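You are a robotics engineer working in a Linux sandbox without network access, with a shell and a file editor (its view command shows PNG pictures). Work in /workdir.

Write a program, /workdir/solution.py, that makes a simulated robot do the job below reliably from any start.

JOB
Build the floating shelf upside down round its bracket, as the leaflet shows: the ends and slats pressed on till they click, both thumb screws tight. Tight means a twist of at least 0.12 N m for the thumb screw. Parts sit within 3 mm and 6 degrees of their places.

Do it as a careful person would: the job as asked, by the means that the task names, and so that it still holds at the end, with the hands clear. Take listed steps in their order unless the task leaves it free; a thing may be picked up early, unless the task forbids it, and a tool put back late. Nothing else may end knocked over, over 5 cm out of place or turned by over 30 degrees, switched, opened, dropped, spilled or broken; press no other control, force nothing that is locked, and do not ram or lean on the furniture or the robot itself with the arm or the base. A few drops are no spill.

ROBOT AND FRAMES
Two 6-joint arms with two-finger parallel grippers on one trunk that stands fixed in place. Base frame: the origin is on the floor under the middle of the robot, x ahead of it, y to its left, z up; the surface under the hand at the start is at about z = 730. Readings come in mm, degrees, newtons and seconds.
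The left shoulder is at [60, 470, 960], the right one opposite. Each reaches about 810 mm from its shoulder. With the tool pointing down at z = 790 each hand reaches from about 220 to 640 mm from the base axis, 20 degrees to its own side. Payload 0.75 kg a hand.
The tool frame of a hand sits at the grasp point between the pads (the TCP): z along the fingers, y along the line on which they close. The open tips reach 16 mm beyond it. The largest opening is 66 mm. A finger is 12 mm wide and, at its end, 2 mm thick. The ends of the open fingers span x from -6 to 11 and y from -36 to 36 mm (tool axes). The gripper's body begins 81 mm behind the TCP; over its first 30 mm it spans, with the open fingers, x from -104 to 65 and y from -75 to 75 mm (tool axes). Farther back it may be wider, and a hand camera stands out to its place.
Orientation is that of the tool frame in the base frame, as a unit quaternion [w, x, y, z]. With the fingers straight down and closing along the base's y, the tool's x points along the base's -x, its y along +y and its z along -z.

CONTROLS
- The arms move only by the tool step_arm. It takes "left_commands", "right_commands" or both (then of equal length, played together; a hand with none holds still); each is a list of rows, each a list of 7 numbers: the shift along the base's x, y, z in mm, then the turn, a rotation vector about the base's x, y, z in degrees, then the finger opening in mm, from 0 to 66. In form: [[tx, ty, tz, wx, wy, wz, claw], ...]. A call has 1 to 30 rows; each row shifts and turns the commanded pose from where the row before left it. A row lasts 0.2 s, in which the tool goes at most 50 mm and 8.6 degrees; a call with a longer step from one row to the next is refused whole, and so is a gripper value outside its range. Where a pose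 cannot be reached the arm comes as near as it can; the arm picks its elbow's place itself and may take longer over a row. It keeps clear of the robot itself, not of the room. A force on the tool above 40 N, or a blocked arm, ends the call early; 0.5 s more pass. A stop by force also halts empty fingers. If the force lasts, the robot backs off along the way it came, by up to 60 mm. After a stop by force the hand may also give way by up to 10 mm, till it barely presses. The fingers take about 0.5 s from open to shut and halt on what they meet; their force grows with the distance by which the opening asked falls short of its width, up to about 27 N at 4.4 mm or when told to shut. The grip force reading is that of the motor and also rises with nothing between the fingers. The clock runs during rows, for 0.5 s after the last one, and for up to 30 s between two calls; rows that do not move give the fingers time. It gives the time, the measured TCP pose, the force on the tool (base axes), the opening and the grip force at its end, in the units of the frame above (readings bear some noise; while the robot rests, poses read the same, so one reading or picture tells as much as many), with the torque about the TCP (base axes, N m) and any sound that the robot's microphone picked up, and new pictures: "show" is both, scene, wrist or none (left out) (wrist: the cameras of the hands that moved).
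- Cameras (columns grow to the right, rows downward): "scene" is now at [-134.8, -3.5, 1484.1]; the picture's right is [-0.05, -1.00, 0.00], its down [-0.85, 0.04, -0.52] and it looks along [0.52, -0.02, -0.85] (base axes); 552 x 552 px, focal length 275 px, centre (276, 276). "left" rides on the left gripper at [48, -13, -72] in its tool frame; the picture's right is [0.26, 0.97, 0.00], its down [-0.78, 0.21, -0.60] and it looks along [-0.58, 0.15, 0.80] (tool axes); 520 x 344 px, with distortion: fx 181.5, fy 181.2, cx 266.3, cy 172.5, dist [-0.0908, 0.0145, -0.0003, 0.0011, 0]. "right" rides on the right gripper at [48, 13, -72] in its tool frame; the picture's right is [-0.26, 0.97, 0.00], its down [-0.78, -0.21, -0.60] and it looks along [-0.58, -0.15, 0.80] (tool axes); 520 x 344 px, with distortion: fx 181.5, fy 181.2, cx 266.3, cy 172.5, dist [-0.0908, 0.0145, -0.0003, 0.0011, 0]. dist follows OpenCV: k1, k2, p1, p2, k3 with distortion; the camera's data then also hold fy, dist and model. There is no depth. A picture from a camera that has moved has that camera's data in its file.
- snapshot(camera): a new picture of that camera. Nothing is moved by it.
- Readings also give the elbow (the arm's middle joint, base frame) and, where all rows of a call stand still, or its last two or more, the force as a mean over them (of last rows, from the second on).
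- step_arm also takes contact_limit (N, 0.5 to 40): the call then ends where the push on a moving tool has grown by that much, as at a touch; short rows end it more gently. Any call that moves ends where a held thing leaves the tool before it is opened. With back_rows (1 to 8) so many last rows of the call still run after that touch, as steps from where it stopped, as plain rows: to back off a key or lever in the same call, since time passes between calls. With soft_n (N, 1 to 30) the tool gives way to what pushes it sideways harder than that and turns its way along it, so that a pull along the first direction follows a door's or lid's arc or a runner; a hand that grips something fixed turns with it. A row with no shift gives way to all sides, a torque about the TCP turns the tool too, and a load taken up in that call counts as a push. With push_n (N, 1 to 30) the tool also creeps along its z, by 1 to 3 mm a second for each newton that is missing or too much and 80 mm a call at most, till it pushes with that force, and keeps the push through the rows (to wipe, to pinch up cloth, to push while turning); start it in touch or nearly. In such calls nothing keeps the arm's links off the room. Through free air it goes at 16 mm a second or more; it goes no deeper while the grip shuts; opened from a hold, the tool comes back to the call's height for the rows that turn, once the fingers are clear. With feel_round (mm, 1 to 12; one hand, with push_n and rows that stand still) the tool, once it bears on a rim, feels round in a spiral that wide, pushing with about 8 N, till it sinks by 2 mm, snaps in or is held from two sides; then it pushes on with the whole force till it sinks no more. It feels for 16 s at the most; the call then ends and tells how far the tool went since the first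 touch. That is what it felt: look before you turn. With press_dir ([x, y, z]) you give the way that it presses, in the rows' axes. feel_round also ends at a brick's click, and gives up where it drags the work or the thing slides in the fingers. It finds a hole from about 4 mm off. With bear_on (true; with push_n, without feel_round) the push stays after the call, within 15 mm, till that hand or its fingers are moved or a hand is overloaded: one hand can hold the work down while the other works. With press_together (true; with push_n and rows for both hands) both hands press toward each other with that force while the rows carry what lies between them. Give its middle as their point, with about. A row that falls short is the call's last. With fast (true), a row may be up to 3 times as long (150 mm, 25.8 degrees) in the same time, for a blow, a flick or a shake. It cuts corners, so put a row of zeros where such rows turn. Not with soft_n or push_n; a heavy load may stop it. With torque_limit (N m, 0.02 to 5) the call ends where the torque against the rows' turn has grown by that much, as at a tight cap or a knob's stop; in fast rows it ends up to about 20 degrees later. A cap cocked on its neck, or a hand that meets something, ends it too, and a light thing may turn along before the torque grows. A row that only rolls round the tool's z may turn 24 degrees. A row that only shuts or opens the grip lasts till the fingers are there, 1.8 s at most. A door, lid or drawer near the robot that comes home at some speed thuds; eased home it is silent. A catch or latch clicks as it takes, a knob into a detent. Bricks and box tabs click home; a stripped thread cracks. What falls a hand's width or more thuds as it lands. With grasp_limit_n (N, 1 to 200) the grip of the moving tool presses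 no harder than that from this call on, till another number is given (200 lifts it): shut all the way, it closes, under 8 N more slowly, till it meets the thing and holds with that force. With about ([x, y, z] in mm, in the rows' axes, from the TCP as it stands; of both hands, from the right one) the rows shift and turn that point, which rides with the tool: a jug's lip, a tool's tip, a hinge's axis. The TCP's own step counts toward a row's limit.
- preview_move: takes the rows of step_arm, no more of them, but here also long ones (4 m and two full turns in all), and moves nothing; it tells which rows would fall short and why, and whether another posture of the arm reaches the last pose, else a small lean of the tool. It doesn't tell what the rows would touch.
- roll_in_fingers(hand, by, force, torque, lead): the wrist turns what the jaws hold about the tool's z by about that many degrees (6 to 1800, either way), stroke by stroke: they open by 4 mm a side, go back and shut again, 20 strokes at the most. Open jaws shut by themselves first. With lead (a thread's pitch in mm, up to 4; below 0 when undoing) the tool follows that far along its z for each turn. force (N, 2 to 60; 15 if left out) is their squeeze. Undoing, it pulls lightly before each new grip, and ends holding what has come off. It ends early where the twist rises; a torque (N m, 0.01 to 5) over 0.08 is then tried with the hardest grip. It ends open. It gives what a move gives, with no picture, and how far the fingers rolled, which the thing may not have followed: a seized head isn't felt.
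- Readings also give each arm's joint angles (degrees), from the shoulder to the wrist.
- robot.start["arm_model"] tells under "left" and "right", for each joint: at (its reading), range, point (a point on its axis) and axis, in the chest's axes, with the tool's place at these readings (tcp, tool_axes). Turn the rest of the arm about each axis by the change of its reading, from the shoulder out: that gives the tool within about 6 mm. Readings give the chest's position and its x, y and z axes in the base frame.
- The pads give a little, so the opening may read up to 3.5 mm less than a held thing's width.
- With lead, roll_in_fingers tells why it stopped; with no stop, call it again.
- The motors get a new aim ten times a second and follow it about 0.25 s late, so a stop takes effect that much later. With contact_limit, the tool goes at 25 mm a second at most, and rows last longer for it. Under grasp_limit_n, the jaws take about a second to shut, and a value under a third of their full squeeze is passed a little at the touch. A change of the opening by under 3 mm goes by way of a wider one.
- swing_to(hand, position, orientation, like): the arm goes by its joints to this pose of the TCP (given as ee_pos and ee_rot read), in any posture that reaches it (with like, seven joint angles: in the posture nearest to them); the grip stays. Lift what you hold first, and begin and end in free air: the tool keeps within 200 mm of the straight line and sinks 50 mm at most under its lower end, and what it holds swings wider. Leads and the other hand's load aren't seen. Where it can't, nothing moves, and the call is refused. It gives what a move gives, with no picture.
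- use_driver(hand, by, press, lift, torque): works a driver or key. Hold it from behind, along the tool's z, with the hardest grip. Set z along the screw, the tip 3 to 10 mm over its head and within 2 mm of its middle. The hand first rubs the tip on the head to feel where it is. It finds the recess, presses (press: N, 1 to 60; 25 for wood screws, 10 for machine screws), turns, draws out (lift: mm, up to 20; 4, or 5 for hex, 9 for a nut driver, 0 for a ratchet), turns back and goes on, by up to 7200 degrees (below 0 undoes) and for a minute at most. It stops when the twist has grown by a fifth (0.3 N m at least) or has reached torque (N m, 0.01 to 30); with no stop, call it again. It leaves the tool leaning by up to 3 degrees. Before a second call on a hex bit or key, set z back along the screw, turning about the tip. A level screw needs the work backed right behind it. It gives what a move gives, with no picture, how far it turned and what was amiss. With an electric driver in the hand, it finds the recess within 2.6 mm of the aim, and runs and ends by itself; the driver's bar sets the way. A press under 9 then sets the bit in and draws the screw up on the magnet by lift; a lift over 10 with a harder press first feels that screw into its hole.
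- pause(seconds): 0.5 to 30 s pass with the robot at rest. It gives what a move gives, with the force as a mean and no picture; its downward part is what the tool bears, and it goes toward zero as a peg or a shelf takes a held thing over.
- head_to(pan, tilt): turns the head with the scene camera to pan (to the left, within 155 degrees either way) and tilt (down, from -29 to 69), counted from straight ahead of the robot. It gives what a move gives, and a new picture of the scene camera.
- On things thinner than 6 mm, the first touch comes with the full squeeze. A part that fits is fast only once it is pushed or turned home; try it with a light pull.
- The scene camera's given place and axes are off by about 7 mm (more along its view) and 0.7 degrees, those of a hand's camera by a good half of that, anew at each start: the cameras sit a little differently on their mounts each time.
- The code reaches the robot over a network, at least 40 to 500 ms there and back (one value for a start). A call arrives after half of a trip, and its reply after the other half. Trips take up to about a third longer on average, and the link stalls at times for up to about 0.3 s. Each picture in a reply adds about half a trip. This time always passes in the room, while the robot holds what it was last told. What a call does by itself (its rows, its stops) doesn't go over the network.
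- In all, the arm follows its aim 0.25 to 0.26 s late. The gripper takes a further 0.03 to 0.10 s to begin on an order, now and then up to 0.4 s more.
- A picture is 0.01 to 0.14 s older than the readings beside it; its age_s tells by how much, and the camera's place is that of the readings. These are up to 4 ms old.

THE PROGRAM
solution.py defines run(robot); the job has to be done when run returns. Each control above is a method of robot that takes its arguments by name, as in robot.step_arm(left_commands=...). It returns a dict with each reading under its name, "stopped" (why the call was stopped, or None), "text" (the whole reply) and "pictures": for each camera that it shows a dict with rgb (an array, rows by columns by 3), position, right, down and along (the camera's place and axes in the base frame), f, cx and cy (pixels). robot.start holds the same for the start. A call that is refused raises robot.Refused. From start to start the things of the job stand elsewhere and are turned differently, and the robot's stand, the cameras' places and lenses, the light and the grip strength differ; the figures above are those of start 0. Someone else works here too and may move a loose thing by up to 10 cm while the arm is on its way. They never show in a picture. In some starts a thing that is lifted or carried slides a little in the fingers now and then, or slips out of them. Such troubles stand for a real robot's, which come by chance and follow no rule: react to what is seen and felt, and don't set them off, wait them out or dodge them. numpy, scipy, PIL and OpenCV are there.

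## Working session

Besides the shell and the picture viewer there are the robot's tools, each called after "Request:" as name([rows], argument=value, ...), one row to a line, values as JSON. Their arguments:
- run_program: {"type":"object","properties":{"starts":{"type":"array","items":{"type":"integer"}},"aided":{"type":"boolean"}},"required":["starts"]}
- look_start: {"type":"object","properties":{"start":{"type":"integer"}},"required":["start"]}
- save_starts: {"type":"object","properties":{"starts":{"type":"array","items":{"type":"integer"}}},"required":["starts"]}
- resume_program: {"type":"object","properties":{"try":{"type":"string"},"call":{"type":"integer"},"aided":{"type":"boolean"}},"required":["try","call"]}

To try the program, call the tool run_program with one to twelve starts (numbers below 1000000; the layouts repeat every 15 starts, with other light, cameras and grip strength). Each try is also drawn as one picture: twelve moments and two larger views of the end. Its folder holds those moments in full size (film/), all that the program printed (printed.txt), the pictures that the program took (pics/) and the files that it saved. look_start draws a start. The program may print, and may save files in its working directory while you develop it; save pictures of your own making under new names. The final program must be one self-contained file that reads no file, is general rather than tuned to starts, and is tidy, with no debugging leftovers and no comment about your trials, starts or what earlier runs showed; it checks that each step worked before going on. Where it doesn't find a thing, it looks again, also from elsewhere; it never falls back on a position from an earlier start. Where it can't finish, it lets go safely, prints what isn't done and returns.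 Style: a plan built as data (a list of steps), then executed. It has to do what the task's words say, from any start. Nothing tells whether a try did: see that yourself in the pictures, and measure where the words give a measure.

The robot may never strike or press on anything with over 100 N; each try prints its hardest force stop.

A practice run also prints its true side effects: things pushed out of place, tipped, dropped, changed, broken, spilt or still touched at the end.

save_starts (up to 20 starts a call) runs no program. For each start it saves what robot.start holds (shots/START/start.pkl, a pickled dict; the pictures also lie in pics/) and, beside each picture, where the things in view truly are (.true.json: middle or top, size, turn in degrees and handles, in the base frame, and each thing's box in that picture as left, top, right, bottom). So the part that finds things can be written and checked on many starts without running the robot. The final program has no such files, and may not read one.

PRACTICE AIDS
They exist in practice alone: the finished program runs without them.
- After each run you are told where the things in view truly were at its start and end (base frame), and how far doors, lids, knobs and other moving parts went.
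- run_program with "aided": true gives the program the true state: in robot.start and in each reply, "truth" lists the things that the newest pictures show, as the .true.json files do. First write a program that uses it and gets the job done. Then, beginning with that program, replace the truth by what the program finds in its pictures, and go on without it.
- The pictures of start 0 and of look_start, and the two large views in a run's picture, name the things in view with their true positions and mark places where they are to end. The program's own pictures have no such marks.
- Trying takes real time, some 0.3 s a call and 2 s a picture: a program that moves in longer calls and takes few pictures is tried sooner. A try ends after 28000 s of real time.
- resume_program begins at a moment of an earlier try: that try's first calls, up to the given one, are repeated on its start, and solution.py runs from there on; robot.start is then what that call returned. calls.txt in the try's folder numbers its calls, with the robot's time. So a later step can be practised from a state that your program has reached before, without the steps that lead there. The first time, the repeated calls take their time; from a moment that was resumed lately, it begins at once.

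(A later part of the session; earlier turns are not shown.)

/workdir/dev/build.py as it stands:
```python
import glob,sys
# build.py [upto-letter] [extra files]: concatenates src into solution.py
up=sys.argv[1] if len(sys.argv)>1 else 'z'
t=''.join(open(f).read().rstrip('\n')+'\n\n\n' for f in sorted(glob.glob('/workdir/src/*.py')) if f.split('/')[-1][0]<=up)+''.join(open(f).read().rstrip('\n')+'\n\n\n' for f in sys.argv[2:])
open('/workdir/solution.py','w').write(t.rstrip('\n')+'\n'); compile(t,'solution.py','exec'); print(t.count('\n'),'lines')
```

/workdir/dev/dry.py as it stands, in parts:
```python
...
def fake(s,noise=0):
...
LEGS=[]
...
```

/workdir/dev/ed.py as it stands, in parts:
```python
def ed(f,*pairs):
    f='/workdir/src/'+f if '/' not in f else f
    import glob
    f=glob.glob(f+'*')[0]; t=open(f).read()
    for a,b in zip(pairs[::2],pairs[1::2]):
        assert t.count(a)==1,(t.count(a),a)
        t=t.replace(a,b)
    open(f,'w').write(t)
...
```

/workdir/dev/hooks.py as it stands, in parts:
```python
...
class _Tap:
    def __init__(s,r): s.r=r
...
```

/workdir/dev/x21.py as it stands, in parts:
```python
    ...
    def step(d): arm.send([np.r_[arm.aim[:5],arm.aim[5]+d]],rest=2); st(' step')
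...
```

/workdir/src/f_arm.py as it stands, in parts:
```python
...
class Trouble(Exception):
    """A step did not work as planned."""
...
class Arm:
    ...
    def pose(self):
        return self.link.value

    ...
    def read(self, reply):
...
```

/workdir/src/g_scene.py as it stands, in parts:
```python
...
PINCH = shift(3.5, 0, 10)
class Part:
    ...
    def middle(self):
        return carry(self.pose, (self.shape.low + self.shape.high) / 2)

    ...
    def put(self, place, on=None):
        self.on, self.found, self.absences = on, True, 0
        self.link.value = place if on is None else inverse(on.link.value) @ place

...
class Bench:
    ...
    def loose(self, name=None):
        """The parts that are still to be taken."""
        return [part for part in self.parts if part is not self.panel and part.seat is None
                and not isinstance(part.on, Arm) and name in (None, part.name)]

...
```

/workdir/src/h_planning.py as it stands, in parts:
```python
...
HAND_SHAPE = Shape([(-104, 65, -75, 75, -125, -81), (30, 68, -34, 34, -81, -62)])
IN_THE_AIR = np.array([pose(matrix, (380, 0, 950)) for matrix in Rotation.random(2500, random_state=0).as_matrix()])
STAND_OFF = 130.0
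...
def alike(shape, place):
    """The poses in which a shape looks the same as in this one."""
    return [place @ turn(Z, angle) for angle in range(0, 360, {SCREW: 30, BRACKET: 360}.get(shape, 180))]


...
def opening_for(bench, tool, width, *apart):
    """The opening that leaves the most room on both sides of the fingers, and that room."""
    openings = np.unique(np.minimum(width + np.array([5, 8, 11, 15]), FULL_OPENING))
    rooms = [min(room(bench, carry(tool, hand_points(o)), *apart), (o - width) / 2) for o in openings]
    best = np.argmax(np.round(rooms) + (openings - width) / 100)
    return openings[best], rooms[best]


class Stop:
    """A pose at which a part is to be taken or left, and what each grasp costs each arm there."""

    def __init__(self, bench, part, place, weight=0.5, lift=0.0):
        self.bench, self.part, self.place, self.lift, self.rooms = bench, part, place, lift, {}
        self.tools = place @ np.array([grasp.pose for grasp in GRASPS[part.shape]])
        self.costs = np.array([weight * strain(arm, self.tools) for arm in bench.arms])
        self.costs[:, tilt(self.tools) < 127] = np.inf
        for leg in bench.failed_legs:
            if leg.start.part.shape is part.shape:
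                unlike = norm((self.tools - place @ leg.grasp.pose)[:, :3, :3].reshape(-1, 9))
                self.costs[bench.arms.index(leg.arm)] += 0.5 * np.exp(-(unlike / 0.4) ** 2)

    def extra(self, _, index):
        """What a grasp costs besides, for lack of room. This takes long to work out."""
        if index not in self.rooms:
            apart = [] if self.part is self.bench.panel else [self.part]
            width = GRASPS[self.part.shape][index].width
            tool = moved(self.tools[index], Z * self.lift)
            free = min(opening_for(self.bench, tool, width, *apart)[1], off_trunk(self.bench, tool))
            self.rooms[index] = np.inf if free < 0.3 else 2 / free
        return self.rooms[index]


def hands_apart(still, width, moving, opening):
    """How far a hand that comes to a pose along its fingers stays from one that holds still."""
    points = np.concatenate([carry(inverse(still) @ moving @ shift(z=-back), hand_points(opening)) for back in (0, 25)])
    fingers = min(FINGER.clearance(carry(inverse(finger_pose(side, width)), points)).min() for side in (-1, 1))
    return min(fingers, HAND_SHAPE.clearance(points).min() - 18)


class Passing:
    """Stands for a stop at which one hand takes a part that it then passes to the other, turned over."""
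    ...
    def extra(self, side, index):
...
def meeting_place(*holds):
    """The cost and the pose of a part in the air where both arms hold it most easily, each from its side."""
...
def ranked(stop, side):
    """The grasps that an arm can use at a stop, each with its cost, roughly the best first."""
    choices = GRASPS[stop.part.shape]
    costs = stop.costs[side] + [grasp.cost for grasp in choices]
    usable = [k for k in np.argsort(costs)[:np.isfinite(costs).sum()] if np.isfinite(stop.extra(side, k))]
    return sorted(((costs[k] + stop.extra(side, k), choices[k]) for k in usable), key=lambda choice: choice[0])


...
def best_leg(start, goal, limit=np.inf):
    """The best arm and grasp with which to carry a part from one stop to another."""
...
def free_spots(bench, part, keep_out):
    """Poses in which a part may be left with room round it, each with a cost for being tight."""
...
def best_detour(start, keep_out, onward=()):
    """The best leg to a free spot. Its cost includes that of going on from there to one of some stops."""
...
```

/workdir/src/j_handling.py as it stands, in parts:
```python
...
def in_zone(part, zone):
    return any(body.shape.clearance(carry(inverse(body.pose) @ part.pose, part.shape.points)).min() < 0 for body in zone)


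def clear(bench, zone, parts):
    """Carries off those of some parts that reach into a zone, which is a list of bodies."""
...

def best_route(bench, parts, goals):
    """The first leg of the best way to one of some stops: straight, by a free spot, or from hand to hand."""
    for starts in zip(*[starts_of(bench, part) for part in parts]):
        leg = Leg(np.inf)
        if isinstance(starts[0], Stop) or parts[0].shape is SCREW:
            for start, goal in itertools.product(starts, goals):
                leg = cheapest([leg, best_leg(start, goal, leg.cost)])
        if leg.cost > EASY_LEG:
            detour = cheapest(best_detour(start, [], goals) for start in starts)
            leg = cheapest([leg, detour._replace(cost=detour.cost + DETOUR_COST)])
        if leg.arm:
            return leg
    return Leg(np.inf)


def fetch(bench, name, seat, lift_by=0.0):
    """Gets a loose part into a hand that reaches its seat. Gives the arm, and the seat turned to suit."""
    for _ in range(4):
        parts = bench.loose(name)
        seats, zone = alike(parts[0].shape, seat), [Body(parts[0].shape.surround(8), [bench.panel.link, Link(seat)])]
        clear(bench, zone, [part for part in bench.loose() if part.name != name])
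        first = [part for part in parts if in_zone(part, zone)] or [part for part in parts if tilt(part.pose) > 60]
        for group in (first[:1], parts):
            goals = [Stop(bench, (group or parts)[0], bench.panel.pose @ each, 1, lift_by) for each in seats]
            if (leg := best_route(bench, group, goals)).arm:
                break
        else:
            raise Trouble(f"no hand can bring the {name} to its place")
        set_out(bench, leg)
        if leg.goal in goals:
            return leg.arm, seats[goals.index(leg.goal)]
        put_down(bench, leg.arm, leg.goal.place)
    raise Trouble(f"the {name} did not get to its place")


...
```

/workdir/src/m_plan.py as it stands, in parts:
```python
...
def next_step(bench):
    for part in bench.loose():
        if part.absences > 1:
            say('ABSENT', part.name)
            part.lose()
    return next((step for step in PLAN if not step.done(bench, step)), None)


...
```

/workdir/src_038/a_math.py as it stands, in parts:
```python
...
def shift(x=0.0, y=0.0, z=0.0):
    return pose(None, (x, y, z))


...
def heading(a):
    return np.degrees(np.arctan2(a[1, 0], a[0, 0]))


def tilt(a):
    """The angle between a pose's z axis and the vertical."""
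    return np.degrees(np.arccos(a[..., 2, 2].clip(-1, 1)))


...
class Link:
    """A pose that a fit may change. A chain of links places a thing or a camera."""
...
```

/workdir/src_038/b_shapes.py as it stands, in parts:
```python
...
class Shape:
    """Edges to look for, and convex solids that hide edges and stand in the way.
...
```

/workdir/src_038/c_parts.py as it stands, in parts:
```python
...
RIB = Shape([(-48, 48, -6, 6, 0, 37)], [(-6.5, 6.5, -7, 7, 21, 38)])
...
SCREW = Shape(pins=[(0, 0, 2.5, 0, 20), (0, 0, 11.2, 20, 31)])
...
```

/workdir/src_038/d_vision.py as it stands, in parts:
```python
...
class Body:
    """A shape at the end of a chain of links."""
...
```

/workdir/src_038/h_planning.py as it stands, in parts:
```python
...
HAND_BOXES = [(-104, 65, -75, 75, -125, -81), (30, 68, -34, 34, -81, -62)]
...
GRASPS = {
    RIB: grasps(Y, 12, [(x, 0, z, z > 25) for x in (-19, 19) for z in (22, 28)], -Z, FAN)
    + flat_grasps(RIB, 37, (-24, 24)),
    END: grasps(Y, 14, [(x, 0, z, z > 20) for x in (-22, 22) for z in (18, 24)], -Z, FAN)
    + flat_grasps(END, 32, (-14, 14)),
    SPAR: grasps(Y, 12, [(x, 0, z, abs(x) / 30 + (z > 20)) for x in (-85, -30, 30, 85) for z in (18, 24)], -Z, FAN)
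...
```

```bash
cd /workdir; cat src/i1_finding.py src/i2_looking.py
```

```text
# ---------------------------------------------------------------- finding things anywhere on the bench

BINS, NEAREST_X = 12, 212.0
UPRIGHT, FLAT, HEADLONG = np.eye(4), turn(X, 90), turn(X, 180)
SCREW_LEANS = [UPRIGHT, HEADLONG] + [turn(Z, way) @ turn(Y, lean) for lean in (20, 42, 96, 120)
                                     for way in range(0, 360, 45)]
KNOB = np.array([0, 0, 25.5])
# How each part may rest, and on what heights.
RESTS = {
    PANEL: [(UPRIGHT, BOARD_Z)],
    BRACKET: [(UPRIGHT, BOARD_Z), (turn(Y, 4.9), BOARD_Z), (turn(Y, 4.9), TABLE_Z)],
    SLAT: [(UPRIGHT, BOARD_Z + 12), (UPRIGHT, BOARD_Z)],
    **{shape: list(itertools.product((UPRIGHT, FLAT), (BOARD_Z, TABLE_Z, BOARD_Z + 10))) for shape in (SPAR, END, RIB)},
}
RESTS[DRILLED] = RESTS[SLAT]
SHADES = {RIB: (0.85, 9), SPAR: (0.85, 9), END: (0, 0.65), SLAT: (0, 0.8), DRILLED: (0, 0.8)}


def resting(shape, face, level=0.0):
    """The pose of a shape that rests on a face, with its middle over the origin."""
    points = carry(face, shape.corners)
    low, high = points.min(0), points.max(0)
    return shift(*-(low + high)[:2] / 2, level - low[2]) @ face


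def top_marks(shape, place, count=56):
    """Points on a shape's upper level edges, and the headings of those edges."""
    points, steps = carry(place, shape.points), shape.steps @ place[:3, :3].T
    eye = carry(inverse(place), place[:3, 3] + (1, 2, 5000))
    keep = (abs(steps[:, 2]) < 0.3) & ~shape.hides(eye, carry(inverse(place), points + Z), 0.5)
    points, steps, owners = points[keep], steps[keep], shape.owners[keep]
    worth = np.cumsum(1 / (1 + np.bincount(owners)[owners] * EDGE_STEP / (2 * EDGE_WORTH)))
    chosen = np.searchsorted(worth, (np.arange(count) + 0.5) * worth[-1] / count)
    return points[chosen], np.degrees(np.arctan2(steps[chosen, 1], steps[chosen, 0]))


def stray_edges(view):
    """Which pixels are free of the fingers, and the edges in them that no known body accounts for."""
    free = np.ones(view.rgb.shape[:2], np.uint8)
    for finger in view.fingers:
        for hull in FINGER.hulls:
            outline_pixels = cv2.convexHull(view.pixels(carry(finger.pose, hull)).clip(-2000, 2000).astype(np.int32))
            cv2.fillConvexPoly(free, outline_pixels, 0)
    free = cv2.erode(free, np.ones((7, 7), np.uint8))
    along_x, along_y, scale = view.slopes
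    slopes = np.stack([along_x, along_y], -1) * scale[..., None, None]
    edges = cv2.Canny(*np.int16(1000 * np.moveaxis(slopes, -1, 0)), 12, 24, L2gradient=True) * free
    for marks in gather([view], None, 1, 3):
        for pixel in marks.pixels.round().astype(int):
            cv2.circle(edges, tuple(pixel), 2, 0, -1)
    rows, columns = np.nonzero(edges)
    slopes, pixels = slopes[rows, columns], np.c_[columns, rows]
    normals = unit(slopes[np.arange(len(slopes)), norm(slopes).argmax(1)])
    contrast = (slopes ** 2).sum((1, 2))
    return free, view.rays(pixels), view.rays(pixels + normals[:, ::-1] * (-1, 1)), contrast / (contrast + 0.045 ** 2)


class Chart:
    """What some views show, laid out on level planes over an area (x0, x1, y0, y1)."""

    def __init__(self, views, area, step):
        self.views, self.step, self.layers = views, step, {}
        self.grid = np.stack(np.meshgrid(np.arange(*area[:2], step), np.arange(*area[2:], step), indexing="ij"), -1)
        self.edges = [stray_edges(view) for view in views]

    def lay_out(self, view, image, z):
        points = carry(inverse(view.pose), np.dstack([self.grid, np.full(self.grid.shape[:2], z)]))
        pixels = np.where(points[..., 2:] > 0.3 * norm(points)[..., None], view.project(points), -9)
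        return cv2.remap(image.astype(np.float32), pixels.astype(np.float32), None, cv2.INTER_LINEAR)

    def worth(self, z):
        """How much each view counts at each place: nothing behind the fingers, and little far away."""
        result = [self.lay_out(view, free, z) / (1 + (norm(self.grid - view.pose[:2, 3]) / (view.pose[2, 3] - z)) ** 4)
                  for view, (free, *_) in zip(self.views, self.edges)]
        return result / (sum(result) + 0.3 * np.max(result, 0) + 0.05)

    def weights(self):
        return self.worth(BOARD_Z + 20)

    def layer(self, z):
        """For each heading, how well the views agree that an edge runs at this height."""
        z = 3 * round(z / 3)
        if z not in self.layers:
            total = np.zeros((*self.grid.shape[:2], BINS), np.float32)
            for view, weight, (_, rays, beside, strength) in zip(self.views, self.weights, self.edges):
                eye = view.pose[:3, 3]
                here, near = [eye[:2] + r[:, :2] * (z - eye[2]) / np.minimum(r[:, 2:], -0.01) for r in (rays, beside)]
                cells = ((here - self.grid[0, 0]) / self.step).round().astype(int)
                inside = ((cells >= 0) & (cells < total.shape[:2])).all(1)
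                headings = np.arctan2(*(near - here).T[::-1])[inside] / np.pi * BINS
                found = np.zeros_like(total)
                for rounded in (np.floor, np.ceil):
                    np.maximum.at(found, (*cells[inside].T, rounded(headings).astype(int) % BINS), strength[inside])
                total += cv2.dilate(found, np.ones((3, 3), np.uint8)) * weight[..., None]
            total = cv2.GaussianBlur(total, (0, 0), 0.7) - 0.7 * cv2.blur(total, (15, 15))
            self.layers[z] = np.ascontiguousarray(np.moveaxis(total, 2, 0))
        return self.layers[z]

    def peaks(self, scores, count):
        tops = (scores == cv2.dilate(scores, np.ones((7, 7), np.uint8))) & (scores > 0)
        return [tuple(cell) for cell in np.argwhere(tops)[np.argsort(-scores[tops])[:count]]]

    def matches(self, shape, place, angles, allowed, count):
        """The best scores and poses for a shape that is turned about the vertical and shifted."""
        points, headings = top_marks(shape, place)
        layers, size = [self.layer(z) for z in points[:, 2]], np.array(allowed.shape)
        best, turned = np.zeros(size, np.float32), np.zeros(size)
        first, last = np.argwhere(allowed).min(0), np.argwhere(allowed).max(0) + 1
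        for angle in angles:
            total = np.zeros(size, np.float32)
            offsets = (carry(turn(Z, angle), points)[:, :2] / self.step).round().astype(int)
            lows, highs = np.maximum(-offsets, first), np.minimum(size - offsets, last)
            ways = ((headings + angle) / 180 * BINS).round().astype(int) % BINS
            for layer, way, (i, j), (a, b), (c, d) in zip(layers, ways, offsets.tolist(), lows.tolist(), highs.tolist()):
                if c > a and d > b:
                    total[a:c, b:d] += layer[way, a + i:c + i, b + j:d + j]
            turned[total > best] = angle
            np.maximum(best, total, out=best)
        best *= allowed / np.float32(len(points))
        return [(best[cell], shift(*self.grid[cell]) @ turn(Z, turned[cell]) @ place) for cell in self.peaks(best, count)]

    def brass(self, count):
        """The best scores and places for a brass knob."""
        heights, found = np.arange(TABLE_Z + 6, TABLE_Z + 80, 6), []
        red, green, blue = np.moveaxis(np.log([cv2.GaussianBlur(view.rgb.astype(np.float32), (0, 0), 1) + 8
                                               for view in self.views]), 3, 0)
        for z in heights:
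            total = 0
            for view, tint, weight in zip(self.views, 1.8 * green - blue - 0.8 * red, self.worth(z)):
                tint = cv2.GaussianBlur(self.lay_out(view, tint, z), (0, 0), 4 / self.step)
                spots = cv2.morphologyEx(tint, cv2.MORPH_TOPHAT, np.ones((int(34 / self.step) | 1,) * 2, np.uint8))
                round_it = np.zeros((int(44 / self.step) | 1,) * 2, np.uint8)
                cv2.circle(round_it, (len(round_it) // 2,) * 2, len(round_it) // 2, 1)
                total = total + weight * np.minimum(spots, tint - cv2.dilate(tint, round_it)).clip(0, 0.3)
            found.append(total)
        best, level = np.max(found, 0).astype(np.float32), np.argmax(found, 0)
        best[level == len(heights) - 1] = 0
        return [(best[cell], np.r_[self.grid[cell], heights[level[cell]]]) for cell in self.peaks(best, count)]


def floor_under(bench, spots):
    """The height of the table, the board or the panel under each of some spots."""
    result = np.full(spots.shape[:-1], TABLE_Z)
    for body, top in ((bench.board, 0), (bench.panel, 10)):
        local = carry(inverse(body.pose), np.concatenate([spots, result[..., None]], -1))
        result[(abs(local[..., :2]) < body.shape.high[:2]).all(-1) & body.found] = BOARD_Z + top
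    return result


def overlap(part, others):
    """The share of a part's outline that lies well inside other things. A screw may stand in a hole."""
    points = carry(part.pose, part.shape.points[part.shape.points[:, 2] > (20 if part.shape is SCREW else -1)])
    inside = [other.shape.clearance(carry(inverse(other.pose), points)) < -2.5 for other in others]
    near = [other.shape not in (BOARD, PANEL, BRACKET) and norm(other.middle - part.middle) < 12 for other in others]
    return max(np.any([points[:, 2] < TABLE_Z - 4, *inside], 0).mean(), any(near))


def nearest_views(views, part, count=5):
    points = carry(part.pose, part.shape.points[::9]) * (1, 1, 0) + (part.middle[2] + 22) * Z
    seeing = [view for view in views if view.sees(points, border=12).mean() > 0.3]
    return sorted(seeing, key=lambda view: norm(view.pose[:3, 3] - part.middle))[:count]


def try_out(views, part, spread):
    """Fits a part that the views do not yet hold, and tells how well they bear it out."""
    views = [copy.copy(view) for view in views]
    for view in views:
        view.bodies = [*view.bodies, part]
    Fit(views, [part], {part.link: part.level_spread(*spread)}).seek(rounds=4, tries=400).refine()
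    share, count = agreement(views, part)
    return share * count / (count + 8)


def wrong_shade(views, part):
    """By how much a part's upper side, against the whole picture, is too light or too dark for its kind."""
    top = max((carry(part.pose, hull) for hull in part.shape.hulls), key=lambda hull: np.ptp(hull, axis=0).max())
    points, ratios = (top + 2 * top.mean(0)) / 3, []
    for view in views:
        columns, rows = view.pixels(points).round().clip(0, view.size - 1).astype(int).T
        ratios.append(np.median(view.rgb[rows, columns].mean(1)) / np.percentile(view.rgb.mean(2), 70))
    return abs(np.median(ratios) - np.clip(np.median(ratios), *SHADES.get(part.shape, (0, 9))))


def guesses(bench, chart, kind):
    """Fitted poses that a missing part may have in a chart, as parts, each with its score."""
    shape, count, floor = kind.shape, len(bench.missing(kind.name)), floor_under(bench, chart.grid)
    matches, found = [], []
    for face, level in RESTS[shape]:
        allowed = (abs(floor - level) < (13 if level > BOARD_Z + 10 else 1)) & (chart.grid[..., 0] > NEAREST_X)
        if allowed.any():
            whole_turn = face is FLAT or shape in (BRACKET, PANEL)
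            angles = range(0, 360 if whole_turn else 180, 2 if np.ptp(shape.corners) > 200 else 4)
            matches += chart.matches(shape, resting(shape, face, level), angles, allowed, count + 2)
    for match, place in sorted(matches, key=lambda match: -match[0])[:2 * count + 2]:
        part = Part(kind.name, shape, place)
        views = nearest_views(chart.views, part)
        if views:
            at_rest, place = try_out(views, part, (2, 2)), part.pose
            free = try_out(views, part, (1, 1, 2.5, 3))
            if free < at_rest + 0.1 or part.middle[2] < carry(place, shape.corners)[:, 2].mean() + 4:
                part.put(place)
            score = (at_rest + free) / 2 + match - 0.4 - wrong_shade(views, part) + 0.1 * (shape is DRILLED)
            found.append((score, part))
            NOTE(kind.name, match, part.middle, at_rest, free, wrong_shade(views, part), score, tilt(part.pose))
    return found


def enough(bench):
    """The score at which a part counts as found. It is lower after searches in vain."""
    return max(0.5 - 0.04 * bench.searches, 0.38)


def chart_of(bench, views, area):
    """A chart of what the views show besides the things that are known."""
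    for view in views:
        view.bodies = [body for body in bench.bodies if not isinstance(body.on, Arm)] + view.fingers
    return Chart(views, area, 2.5)


def find_parts(bench, views, area):
    """Takes up the missing parts that the views show well, and gives names and places that are in doubt."""
    doubts = []
    for shapes in ((PANEL,), (BRACKET, DRILLED, SLAT, SPAR), (END, RIB)):
        kinds = {part.name: part for part in bench.missing() if part.shape in shapes}
        chart = chart_of(bench, views, area) if kinds else None
        found = [guess for kind in kinds.values() for guess in guesses(bench, chart, kind)]
        for score, guess in sorted(found, key=lambda guess: -guess[0]):
            if bench.missing(guess.name) and overlap(guess, bench.bodies) < 0.1:
                if score > (0.35 if guess.shape is PANEL else enough(bench)):
                    bench.missing(guess.name)[0].put(guess.pose)
                    say('found', guess.name, score, guess.middle, tilt(guess.pose))
                elif score > 0.25:
                    doubts.append((guess.name, guess.middle))
    if bench.missing("thumb screw"):
        doubts += [("thumb screw", knob) for knob in knobs(bench, chart_of(bench, views, area))[:6]]
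    return doubts


def knobs(bench, chart):
    """The places of brass things that are neither a known screw nor a bush, the likeliest first."""
    known = [carry(part.pose, KNOB) for part in bench.parts if part.shape is SCREW]
    known += [carry(part.pose, (x, 0, 6)) for part in bench.parts if part.shape is DRILLED and not part.fast for x in ARMS]
    return [knob for tint, knob in chart.brass(12)
            if tint > 0.05 and all(norm((knob - place)[:2]) > 16 for place in known)]


def find_screw(bench, views, point):
    """Takes up a screw that some close views show near a point, whichever way it leans."""
    for knob in knobs(bench, chart_of(bench, views, around(point, 60)))[:1]:
        trials = [Part("thumb screw", SCREW, shift(*knob) @ lean @ shift(*-KNOB)) for lean in SCREW_LEANS]
        trials = [trial for trial in trials if carry(trial.pose, SCREW.corners)[:, 2].min() > TABLE_Z - 8]
        scores = [try_out(views, trial, (2, 8, 2.5, 8)) - overlap(trial, bench.bodies) for trial in trials]
        for k in np.argsort(scores)[-4:]:
            scores[k] = try_out(views, trials[k], (1, 4, 1.5, 4)) - overlap(trials[k], bench.bodies)
        say('screw', knob, [(round(scores[k], 2), int(tilt(trials[k].pose))) for k in np.argsort(scores)[::-1][:6]])
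        if max(scores, default=0) > enough(bench):
            bench.missing("thumb screw")[0].put(trials[np.argmax(scores)].pose)


def around(point, reach):
    return np.add.outer(point[:2], (-reach, reach)).ravel()
# ---------------------------------------------------------------- where to look from

STATIONS = [*itertools.product((-170, 160), (-300, -90, 140, 340), [20]), *((-10, y, 20) for y in range(-390, 420, 200))]
SURVEYED = (-250, 260, -440, 470, 0, 0)


def look_from(bench, arm, point, dislike, distance=200.0, slope=50.0, ahead=48.0):
    """Takes a hand to where its camera sees a point, and tells whether the arm reaches any such place.

    Dislike gives a cost for each level direction of view. The line of sight falls at about that slope,
    and lies that many degrees ahead of the fingers.
    """
    azimuths, slopes = np.array(list(itertools.product(range(0, 360, 15), range(40, 100, 10)))).T
    tools = np.array([turn(Z, a) @ turn(Y, s + ahead - 90) @ DOWN for a, s in zip(azimuths, slopes)])
    tools[:, :3, 3] = point - tools[:, :3, :3] @ (arm.mount.value[:3, 3] + distance * rotation_of(-ahead * Y) @ Z)
    directions = np.c_[np.cos(np.radians(azimuths)), np.sin(np.radians(azimuths)), 0 * azimuths]
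    costs = (0.3 * strain(arm, tools) + dislike(directions) + ((slopes - slope) / 25) ** 2
             + np.nan_to_num(norm(arm.joints_for(tools) - arm.joints)) / 200)
    for k in np.argsort(costs)[:np.isfinite(costs).sum()]:
        points = carry(tools[k], OPEN_HAND)
        if room(bench, points) > 20 and points[:, 2].min() > BOARD_Z + 55:
            park(bench, arm.other)
            arm.opening = FULL_OPENING
            travel(bench, arm, tools[k], 15)
            return True
    return False


def not_along(direction):
    """Dislikes looking along a direction."""
    return lambda directions: 4 * (directions @ direction) ** 2


def toward(direction):
    """Likes looking in a direction."""
    return lambda directions: -3 * directions @ direction


def arm_near(bench, point):
    return bench.left if point[1] > 0 else bench.right


def find_board(bench):
    """Finds the board and the panel with the head's camera, which is turned elsewhere if it fails."""
    board, panel = bench.board, bench.panel
    board.found = False
    for arm in bench.arms:
        park(bench, arm)
        arm.pin_command()
    if panel.found:
        bench.left.call("head_to", pan=bench.random.uniform(-20, 20), tilt=bench.random.uniform(50, 65))
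    picture = bench.robot.snapshot(camera="scene")["pictures"]["scene"]
    view = View(picture, [Link(camera_reading(picture))], [])
    chart = Chart([view], (150, 900, -800, 800), 4)
    anywhere = np.ones(chart.grid.shape[:2], bool)
    panel.put(chart.matches(PANEL, shift(z=BOARD_Z), range(0, 360, 2), anywhere, 1)[0][1])
    under = (abs(chart.grid - panel.pose[:2, 3]) < (150, 250)).all(-1)
    board.put(chart.matches(STOCKED, shift(z=BOARD_Z), range(-25, 26), under, 1)[0][1])
    view.bodies = [Body(STOCKED, board.chain), panel]
    Fit([view], None, {body.link: (4, 4, 0, 0, 0, 1) for body in (board, panel)}).seek().refine()
    say('scene', board.pose[:3, 3], heading(board.pose), panel.pose[:3, 3], agreement([view], panel))
    if agreement([view], panel)[0] < 0.5:
        raise Trouble("the head's camera does not show the panel")


def calibrate(bench, arm):
    """Has a hand find its camera's place, and then its own from three pictures of the panel."""
    side, shots, board, panel = SIDES[arm.hand], [], bench.board, bench.panel
    for way, aside in ((-side * Y, 60), (unit(X - side * Y), 130), (X, 60)):
        point = carry(panel.pose, (-40, aside * side, 0)) + bench.random.uniform(-15, 15, 3)
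        if look_from(bench, arm, point, toward(way), 250, 60, 30):
            if not shots:
                bench.calibrate_camera(arm)
            shots.append((arm.joints, arm.link, bench.view(arm)))
    before = board.link.value, panel.link.value
    for order in itertools.permutations(shots):
        arm.forget()
        board.link.value, panel.link.value = before
        for arm.joints, arm.link, view in order:
            arm.link.value = arm.true_pose(arm.joints)
            bench.look(arm, {board: board.level_spread(3, 0.7)}, view)
        arm.read(arm.reply)
        if min((agreement([view], panel)[0] for *_, view in shots), default=0) > 0.55:
            return
    raise Trouble(f"the {arm.hand} hand's pictures do not fit the panel")


def get_bearings(bench):
    """Finds the board and the panel, and how wrong each arm's readings are."""
    find_board(bench)
    for arm in bench.arms:
        calibrate(bench, arm)
    bench.surveyed = True


def overview(bench):
    """Pictures from above the whole board, never twice from the same places."""
    views, stations = [], carry(bench.board.pose, STATIONS + bench.random.uniform(-20, 20, np.shape(STATIONS)))
    for arm in sorted(bench.arms, key=lambda arm: abs(arm.pose[1, 3])):
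        points = [point for point in stations if arm_near(bench, point) is arm]
        while points:
            point = points.pop(np.argmin(norm(points - arm.pose[:3, 3])))
            if look_from(bench, arm, point, not_along(Y), 260, 75, 15):
                views.append(bench.look(arm))
    return views


def close_ups(bench, point, distance):
    """Pictures of a point from three sides."""
    arm, ways = arm_near(bench, point), ring(0, 0, 0, 1, 3) @ rotation_of(Z * bench.random.uniform(0, 120))
    return [bench.look(arm) for way in ways if look_from(bench, arm, point, toward(way), distance, 55, 27)]


def search(bench, views, area):
    """Takes up the missing parts that some views show, after a closer look where they leave a doubt."""
    for name, point in find_parts(bench, views, area) if views else ():
        if bench.missing(name) and all(norm(part.middle - point) > 20 for part in bench.loose(name)):
            views = close_ups(bench, point, 180 if name == "thumb screw" else 230)
            if views and name == "thumb screw":
                find_screw(bench, views, point)
            elif views:
                find_parts(bench, views, around(point, 220))


def find_missing(bench):
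    """Looks for each missing part round the place where it was last seen, and then all over the bench."""
    for part in bench.missing():
        if not part.found and part.pose[:3, 3].any():
            point = np.r_[part.middle[:2], BOARD_Z + 15]
            search(bench, close_ups(bench, point, 270), around(point, 260))
    if bench.missing():
        points = carry(bench.board.pose, corners(SURVEYED))
        search(bench, overview(bench), np.c_[points.min(0), points.max(0)][:2].ravel())
    bench.searches = bench.searches + 1 if bench.missing() else 0
    if bench.missing():
        raise Trouble("not found: " + ", ".join(part.name for part in bench.missing()))
```

```bash
cd /workdir; export OMP_NUM_THREADS=1 OPENBLAS_NUM_THREADS=1; cat > /tmp/l14.py <<'E'
import sys
__name__='x'
exec(open('/workdir/dev/dry.py').read())
b=fake(14)
p=[p for p in b.loose('rib') if tilt(p.pose)>60][0]
print(p.pose.round(2), b.board.pose[:3,3], heading(b.board.pose))
s=Stop(b,p,p.pose); ps=Passing(s)
for side in (0,1):
    print(side,[(round(c,1),g.pose[:3,3].round(),g.pose[:3,2].round(2)) for c,g in ps.givers[side]])
G=GRASPS[RIB]
for side in (0,1):
  for c,given in ps.givers[side]:
    for k,t in enumerate(G):
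        d=given.pose[:3,2]@t.pose[:3,2]
        if d<0.3 and t.width==12:
            ap=[hands_apart(a.pose,a.width,bb.pose,bb.width+16) for a,bb in ((given,t),(t,given))]
            if min(ap)>-3: print(side,k,(t.pose@PINCH)[:3,3].round(),t.pose[:3,2].round(2),t.pose[:3,1].round(),round(d,2),np.round(ap,1),round(meeting_place((b.arms[side].other,given),(b.arms[side],t))[0],1))
# what is near
for q in b.parts: print(q.name,q.middle.round(),round(heading(q.pose)),round(tilt(q.pose)))
E
timeout 300 python /tmp/l14.py
```

```text
[[  0.87   0.    -0.48 239.97]
 [ -0.48   0.    -0.87 293.18]
 [  0.     1.     0.   736.  ]
 [  0.     0.     0.     1.  ]] [425. -50. 739.] 0.0
0 []
1 [(np.float64(5.1), array([-6., 10., 18.]), array([-0.56, -0.83,  0.  ]))]
1 3 [-19.   0.  22.] [ 0.17  0.   -0.98] [ 0. -1.  0.] -0.1 [-2.1 -2.6] 1.3
1 6 [-19.   0.  22.] [ 0.31  0.   -0.95] [0. 1. 0.] -0.17 [-2.1 -2.7] 1.2
1 7 [-19.   0.  22.] [ 0.31  0.   -0.95] [ 0. -1.  0.] -0.17 [ 0.2 -0.2] 1.2
1 10 [-19.   0.  22.] [ 0.42  0.   -0.91] [0. 1. 0.] -0.24 [-0.5 -2.2] 1.1
1 11 [-19.   0.  22.] [ 0.42  0.   -0.91] [ 0. -1.  0.] -0.24 [2.2 2. ] 1.2
1 14 [-19.   0.  22.] [ 0.5   0.   -0.87] [0. 1. 0.] -0.28 [ 0.7 -1. ] 1.0
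1 15 [-19.   0.  22.] [ 0.5   0.   -0.87] [ 0. -1.  0.] -0.28 [3.3 3.8] 1.1
1 18 [-19.   0.  22.] [ 0.57  0.   -0.82] [0. 1. 0.] -0.32 [1.9 0.5] 1.1
1 19 [-19.   0.  22.] [ 0.57  0.   -0.82] [ 0. -1.  0.] -0.32 [4.4 5.1] 1.1
1 25 [-19.   0.  28.] [ 0.17  0.   -0.98] [ 0. -1.  0.] -0.1 [-2.2 -2.8] 1.3
1 28 [-19.   0.  28.] [ 0.31  0.   -0.95] [0. 1. 0.] -0.17 [-2.3 -2.7] 1.2
1 29 [-19.   0.  28.] [ 0.31  0.   -0.95] [ 0. -1.  0.] -0.17 [-0.6 -1.4] 1.2
1 32 [-19.   0.  28.] [ 0.42  0.   -0.91] [0. 1. 0.] -0.24 [-0.8 -2.7] 1.1
1 33 [-19.   0.  28.] [ 0.42  0.   -0.91] [ 0. -1.  0.] -0.24 [0.7 0.1] 1.2
1 36 [-19.   0.  28.] [ 0.5   0.   -0.87] [0. 1. 0.] -0.28 [-0.5 -2. ] 1.1
1 37 [-19.   0.  28.] [ 0.5   0.   -0.87] [ 0. -1.  0.] -0.28 [1.4 1.5] 1.1
1 40 [-19.   0.  28.] [ 0.57  0.   -0.82] [0. 1. 0.] -0.32 [ 0.3 -0.6] 1.1
1 41 [-19.   0.  28.] [ 0.57  0.   -0.82] [ 0. -1.  0.] -0.32 [2.2 2.8] 1.1
1 88 [-36.   0.  24.] [ 0.  0. -1.] [0. 1. 0.] 0.0 [4.9 1.2] 1.2
1 89 [-36.   0.  24.] [ 0.  0. -1.] [ 0. -1.  0.] 0.0 [8.8 3.5] 1.3
1 90 [-36.   0.  24.] [ 0.17  0.   -0.98] [0. 1. 0.] -0.1 [8.4 5. ] 1.2
1 91 [-36.   0.  24.] [ 0.17  0.   -0.98] [ 0. -1.  0.] -0.1 [7.5 7. ] 1.3
1 94 [-36.   0.  24.] [ 0.31  0.   -0.95] [0. 1. 0.] -0.17 [9.3 7.1] 1.2
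1 95 [-36.   0.  24.] [ 0.31  0.   -0.95] [ 0. -1.  0.] -0.17 [14.1  7.1] 1.2
1 98 [-36.   0.  24.] [ 0.42  0.   -0.91] [0. 1. 0.] -0.24 [14.   9.7] 1.1
1 99 [-36.   0.  24.] [ 0.42  0.   -0.91] [ 0. -1.  0.] -0.24 [15.9 14.8] 1.2
1 102 [-36.   0.  24.] [ 0.5   0.   -0.87] [0. 1. 0.] -0.28 [15.  11.4] 1.0
1 103 [-36.   0.  24.] [ 0.5   0.   -0.87] [ 0. -1.  0.] -0.28 [15.9 17. ] 1.1
1 106 [-36.   0.  24.] [ 0.57  0.   -0.82] [0. 1. 0.] -0.32 [15.3 12.9] 1.1
1 107 [-36.   0.  24.] [ 0.57  0.   -0.82] [ 0. -1.  0.] -0.32 [15.8 18. ] 1.1
panel [524. -50. 763.] 0 0
rib [326. 262. 757.] 23 0
rib [231. 277. 736.] -29 90
rib [339. 318. 757.] 170 0
spar [425. 165. 755.] 0 0
end [433.  19. 758.] 99 0
end [453. 330. 758.] 33 0
bracket [323. -50. 754.] 0 0
plain slat [ 425. -388.  754.] 0 0
drilled slat [ 425. -298.  754.] 0 0
thumb screw [554. 210. 757.] -90 11
thumb screw [399. 115. 754.] 2 0
```

```bash
cd /workdir; export OMP_NUM_THREADS=1 OPENBLAS_NUM_THREADS=1; cat > /tmp/l14.py <<'E'
import sys
__name__='x'
exec(open('/workdir/dev/dry.py').read())
b=fake(14)
try:
    while (step:=next_step(b)):
        if step.act is fit:
            arm,seat=fetch(b,step.name,step.seat,step.lift); p=arm.held; arm.held=None; p.put(b.panel.pose@seat@shift(z=-20*(p.shape is SCREW)),b.panel); p.seat=step.seat; p.fast=True
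        else: step.act(b,step)
except Trouble as e: print(e, LEGS, step.what)
p=[p for p in b.loose('rib') if tilt(p.pose)>60][0]
s=Stop(b,p,p.pose); ps=Passing(s)
print([len(g) for g in ps.givers])
print([k for k in range(len(GRASPS[RIB])) if np.isfinite(ps.extra(1,k))])
print(len(free_spots(b,p,[])))
l=best_detour(ps,[]); print(l.cost)
goals=[Stop(b,p,b.panel.pose@e,1) for e in alike(RIB,step.seat)]
l=best_detour(ps,[],goals); print(l.cost)
print([best_leg(ps,g).cost for g in goals])
for q in b.parts: print(q.name,q.middle.round(),round(heading(q.pose)),round(tilt(q.pose)))
E
timeout 500 python /tmp/l14.py
```

```text
no hand can bring the rib to its place ['e:L2>(-16,288)', 't:L2>(144,355)', 'DRAG10:3', 'r:L5>(-112,32)', 'r:R1', 'r:L3'] set the left rib in its groove
[0, 0]
[]
1566
inf
inf
[inf, inf]
panel [441. -40. 763.] 0 0
rib [ 437. -100.  762.] 0 0
rib [231. 277. 736.] -29 90
rib [437. -40. 762.] 0 0
spar [425. 165. 755.] 0 0
end [409. 238. 757.] 15 0
end [453. 330. 758.] 33 0
bracket [323. -50. 754.] 0 0
plain slat [ 425. -388.  754.] 0 0
drilled slat [ 425. -298.  754.] 0 0
thumb screw [554. 210. 757.] -90 11
thumb screw [569. 305. 758.] -90 0
```

```bash
cd /workdir; export OMP_NUM_THREADS=1 OPENBLAS_NUM_THREADS=1; cat dev/ed.py; cat > /tmp/e.py <<'E'
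exec(open('/workdir/dev/ed.py').read())
ed('h_', '''    def __init__(self, bench, part, place, weight=0.5, lift=0.0):
        self.bench, self.part, self.place, self.lift, self.rooms = bench, part, place, lift, {}
''', '''    def __init__(self, bench, part, place, weight=0.5, lift=0.0):
        self.bench, self.part, self.place, self.lift, self.rooms = bench, part, place, lift, {}
        self.apart = [] if part is bench.panel else [part]
''', '''            apart = [] if self.part is self.bench.panel else [self.part]
            width = GRASPS''', '''            width = GRASPS''', 'opening_for(self.bench, tool, width, *apart)[1], off', 'opening_for(self.bench, tool, width, *self.apart)[1], off',
'''IN_THE_AIR =''', '''HAND_ZONE = Shape([np.add(box, (-12, 12) * 3) for box in (*HAND_BOXES, (-20, 20, -35, 35, -75, 16))])
IN_THE_AIR =''')
ed('j_', '''def best_route(''', '''def make_room(bench, part):
    """Carries off the loose things that keep the hands from a part. Tells whether there were any."""
    alone, others = Stop(bench, part, part.pose), [other for other in bench.loose() if other is not part]
    alone.apart = alone.apart + others
    for _, grasp in sorted(ranked(alone, 0) + ranked(alone, 1), key=lambda choice: choice[0])[:10]:
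        zone = [Body(HAND_ZONE, [Link(part.pose @ grasp.pose)])]
        if any(in_zone(other, zone) for other in others):
            clear(bench, zone, others)
            return True
    return False


def best_route(''', '''    for _ in range(4):
        parts = bench.loose(name)''', '''    for _ in range(5):
        parts = bench.loose(name)''', '''        else:
            raise Trouble(f"no hand can bring the {name} to its place")
''', '''        else:
            if any(make_room(bench, part) for part in parts):
                continue
            raise Trouble(f"no hand can bring the {name} to its place")
''')
E
python /tmp/e.py; python dev/build.py z dev/hooks.py; timeout 500 python dev/dry.py 14
```

```text
def ed(f,*pairs):
    f='/workdir/src/'+f if '/' not in f else f
    import glob
    f=glob.glob(f+'*')[0]; t=open(f).read()
    for a,b in zip(pairs[::2],pairs[1::2]):
        assert t.count(a)==1,(t.count(a),a)
        t=t.replace(a,b)
    open(f,'w').write(t)
def fn(f,name,new,end=None):
    "replaces a top-level def/class or (indented) method by name"
    import glob,re
    f=glob.glob('/workdir/src/'+f+'*')[0]; t=open(f).read()
    m=list(re.finditer(r'^( *)(def|class) %s\b'%name,t,re.M)); assert len(m)==1,(name,len(m)); m=m[0]
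    e=re.compile(r'\n\n+ {0,%d}\S'%len(m[1])).search(t,m.end())
    while e and len(m[1])==0 and t[e.start():e.end()].count('\n')<3: e=re.compile(r'\n\n+\S').search(t,e.end())
    open(f,'w').write(t[:m.start()]+new.strip('\n')+(t[e.start():] if e else '\n'))
2473 lines
14 58s e:L2>(-16,288) t:L2>(144,355) DRAG10:3 r:L5>(-112,32) r:R1 r:L3 e:L1>(32,304) PASSr:R20>(-112,32) r:L1 s:L3 e:L5>(-112,32) e:R1 e:L1 b:R2 p:R2 d:R1 t:L5 t:L1
```

```bash
cd /workdir; export OMP_NUM_THREADS=1 OPENBLAS_NUM_THREADS=1; (timeout 550 python dev/dry.py 0 1 2 3 4 5 6 > /tmp/d1.txt 2>&1 &) ; timeout 550 python dev/dry.py 7 8 9 10 11 12 13 > /tmp/d2.txt 2>&1; sleep 20; cat /tmp/d1.txt /tmp/d2.txt; df -h . | tail -1; cat dev/sum.py dev/w.sh dev/step.sh
```

```text
0 18s t:L4>(144,295) DRAG10:3 r:L5>(-112,32) r:R1 r:L3 r:L1 s:L3 e:L5>(-112,0) e:R1 e:L1 b:R2 p:R2 d:R1 t:L5 t:L1
1 14s r:L2>(-112,0) t:L2>(144,295) DRAG-30:3 r:R1 r:L1 r:L1 s:L2 e:L5>(-112,16) e:R1 e:L1 b:L2 p:R4 d:R2 t:L2 t:L1
2 17s t:L3>(144,355) DRAG-30:6 r:L5>(-112,0) r:R1 r:L3 r:L1 s:L4 e:L5>(-112,0) e:R1 e:L1 b:R2 p:R4 d:R2 t:L7 t:L2
3 11s r:L2>(-112,0) DRAG-30:6 r:R1 r:L3 r:L1 s:L4 e:L5>(-112,16) e:R1 e:L1 b:R2 p:R4 d:R2 t:L6 t:L2
4 36s e:L2>(-48,208) DRAG-30:6 r:L5>(-112,16) r:R1 r:L3 r:L1 PASSs:L23>(-16,304) s:L4 e:L4>(-112,16) e:R1 e:L1 b:R2 p:R4 d:R2 t:L6 t:L2
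5 17s r:L2>(-112,0) DRAG-30:6 PASSr:R19>(-112,-176) r:R1 r:R1 r:L1 s:L4 e:L5>(-112,0) e:R1 e:L1 b:R2 p:R4 d:R2 t:L6 t:L2
6 22s DRAG35:4 r:L5>(-112,32) r:R1 r:L5>(-112,32) r:R1 r:L2 s:L5 e:L6>(-112,192) e:R2 e:L1 b:R2 p:R3 d:R2 t:L5>(-16,144) t:R2 t:L1
7 21s b:R5>(-104,27) DRAG35:4 r:L5>(-112,64) r:R1 r:L6>(-112,32) r:R1 r:L2 s:L5 e:L5>(-112,32) e:R1 e:L1 b:R2 p:R3 d:R2 t:L6>(-16,144) t:R2 t:L6
8 35s t:L7>(144,295) DRAG-30:3 r:L5>(-80,160) r:R1 r:L5>(-112,176) r:R1 r:L5>(-160,304) r:R2 s:R5 e:L5>(-112,224) e:R1 e:L3 b:R2 p:R1 d:R1 t:L8>(-15,79) t:R1 t:L5
9 8s e:R2>(-112,-16) DRAG35:2 r:R2 r:L5 r:L2 s:L4 e:R1 e:L1 b:R2 p:R2 d:R1 t:L6>(-16,144) t:R2 t:L2
10 28s b:R6>(-104,-27) DRAG-30:6 r:L5>(-112,0) r:R1 r:L3 r:L2 s:L4 e:L5>(-112,-16) e:R1 e:L1 b:R2 p:R4 d:R2 PASSt:R9 t:L1
11 32s DRAG35:2 r:L5>(-112,16) r:R1 r:L5 r:L2 s:L4 e:L5>(-160,240) e:R1 e:L1 b:R2 p:R2 d:R1 PASSt:R9 t:L2
12 13s DRAG5:5 r:L5>(-112,32) r:R1 r:L7 r:L2 s:L5 e:L5>(-112,0) e:R1 e:L1 b:R2 p:R4 d:R2 t:L7 t:L1
13 15s s:L5>(32,272) DRAG55:4 r:R1 r:L7 r:L2 s:L5 e:L6>(-96,192) e:R2 e:L1 b:R2 p:R4 d:R2 t:L7 t:L2
/dev/vda        252G  3.9G   78G   5% /
import sys,glob,re
# sum.py RUN [starts] : compact story of each try
for d in sorted(glob.glob(f'/workdir/runs/{int(sys.argv[1]):03d}_start*'),key=lambda d:int(d.split('start')[-1])):
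    s=int(d.split('start')[-1])
    if len(sys.argv)>2 and str(s) not in sys.argv[2:]: continue
    L=open(d+'/dev.txt').read().split('\n'); out=[]; n=0
    for l in L:
        m=re.match(r'\[(\d+) c(\d+)\] +(\S+) ?(.*)',l)
        if not m:
            if 'Error' in l: out.append('!!'+l[:150])
            continue
        t,c,k,r=m.groups()
        if k=='look': n=int(r.split()[0])
        if k=='STEP':
            w=r.split(); out.append({'find':'F','slide':'P' if 'panel' in r else 'B','set':'r' if 'rib in' in r else 'S','press':'e' if ' end ' in r else 's','put':'t','tighten':'T'}[w[0]]+t)
        if k in('TROUBLE','TROUBLE2','CRASH','ABSENT'): out.append('\n    <<%s t%s v%d %s>>'%(k,t,n,r[-110:].strip()))
        if k=='END': out.append('END%s %s'%(t,r))
    print(s,'L%d'%(s%15),*out)
    print('    =>',open(d+'/printed.txt').read().strip().split('\n')[-1][:150] if glob.glob(d+'/printed.txt') else 'running')
#!/bin/bash
# w.sh RUN START t0 t1 [width]
awk -F'[][ ]' -v a=$3 -v b=$4 '/^\[/{on=($2>=a && $2<=b)} on' /workdir/runs/$(printf %03d $1)_start$2/dev.txt | sed 's/np.float64//g; s/-0\. /0 /g; s/\. / /g; s/\.\]/]/g; s/ c[0-9]*\]/]/; s/\(0\.[0-9][0-9]\)[0-9]*/\1/g' | cut -c1-${5:-200}
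#!/bin/bash
# step.sh RUN START 'pattern' [width] : log of steps whose name matches
awk -v p="$3" '/ STEP /{on=($0 ~ p)} on' /workdir/runs/$(printf %03d $1)_start$2/dev.txt | grep -v 'stops so far: [0-9]*, the hardest at [0-9]* N$' | sed 's/np.float64//g; s/-0\. /0 /g; s/\. / /g; s/\.\]/]/g; s/ c[0-9]*\]/]/; s/\(0\.[0-9][0-9]\)[0-9]*/\1/g' | cut -c1-${4:-200}
```

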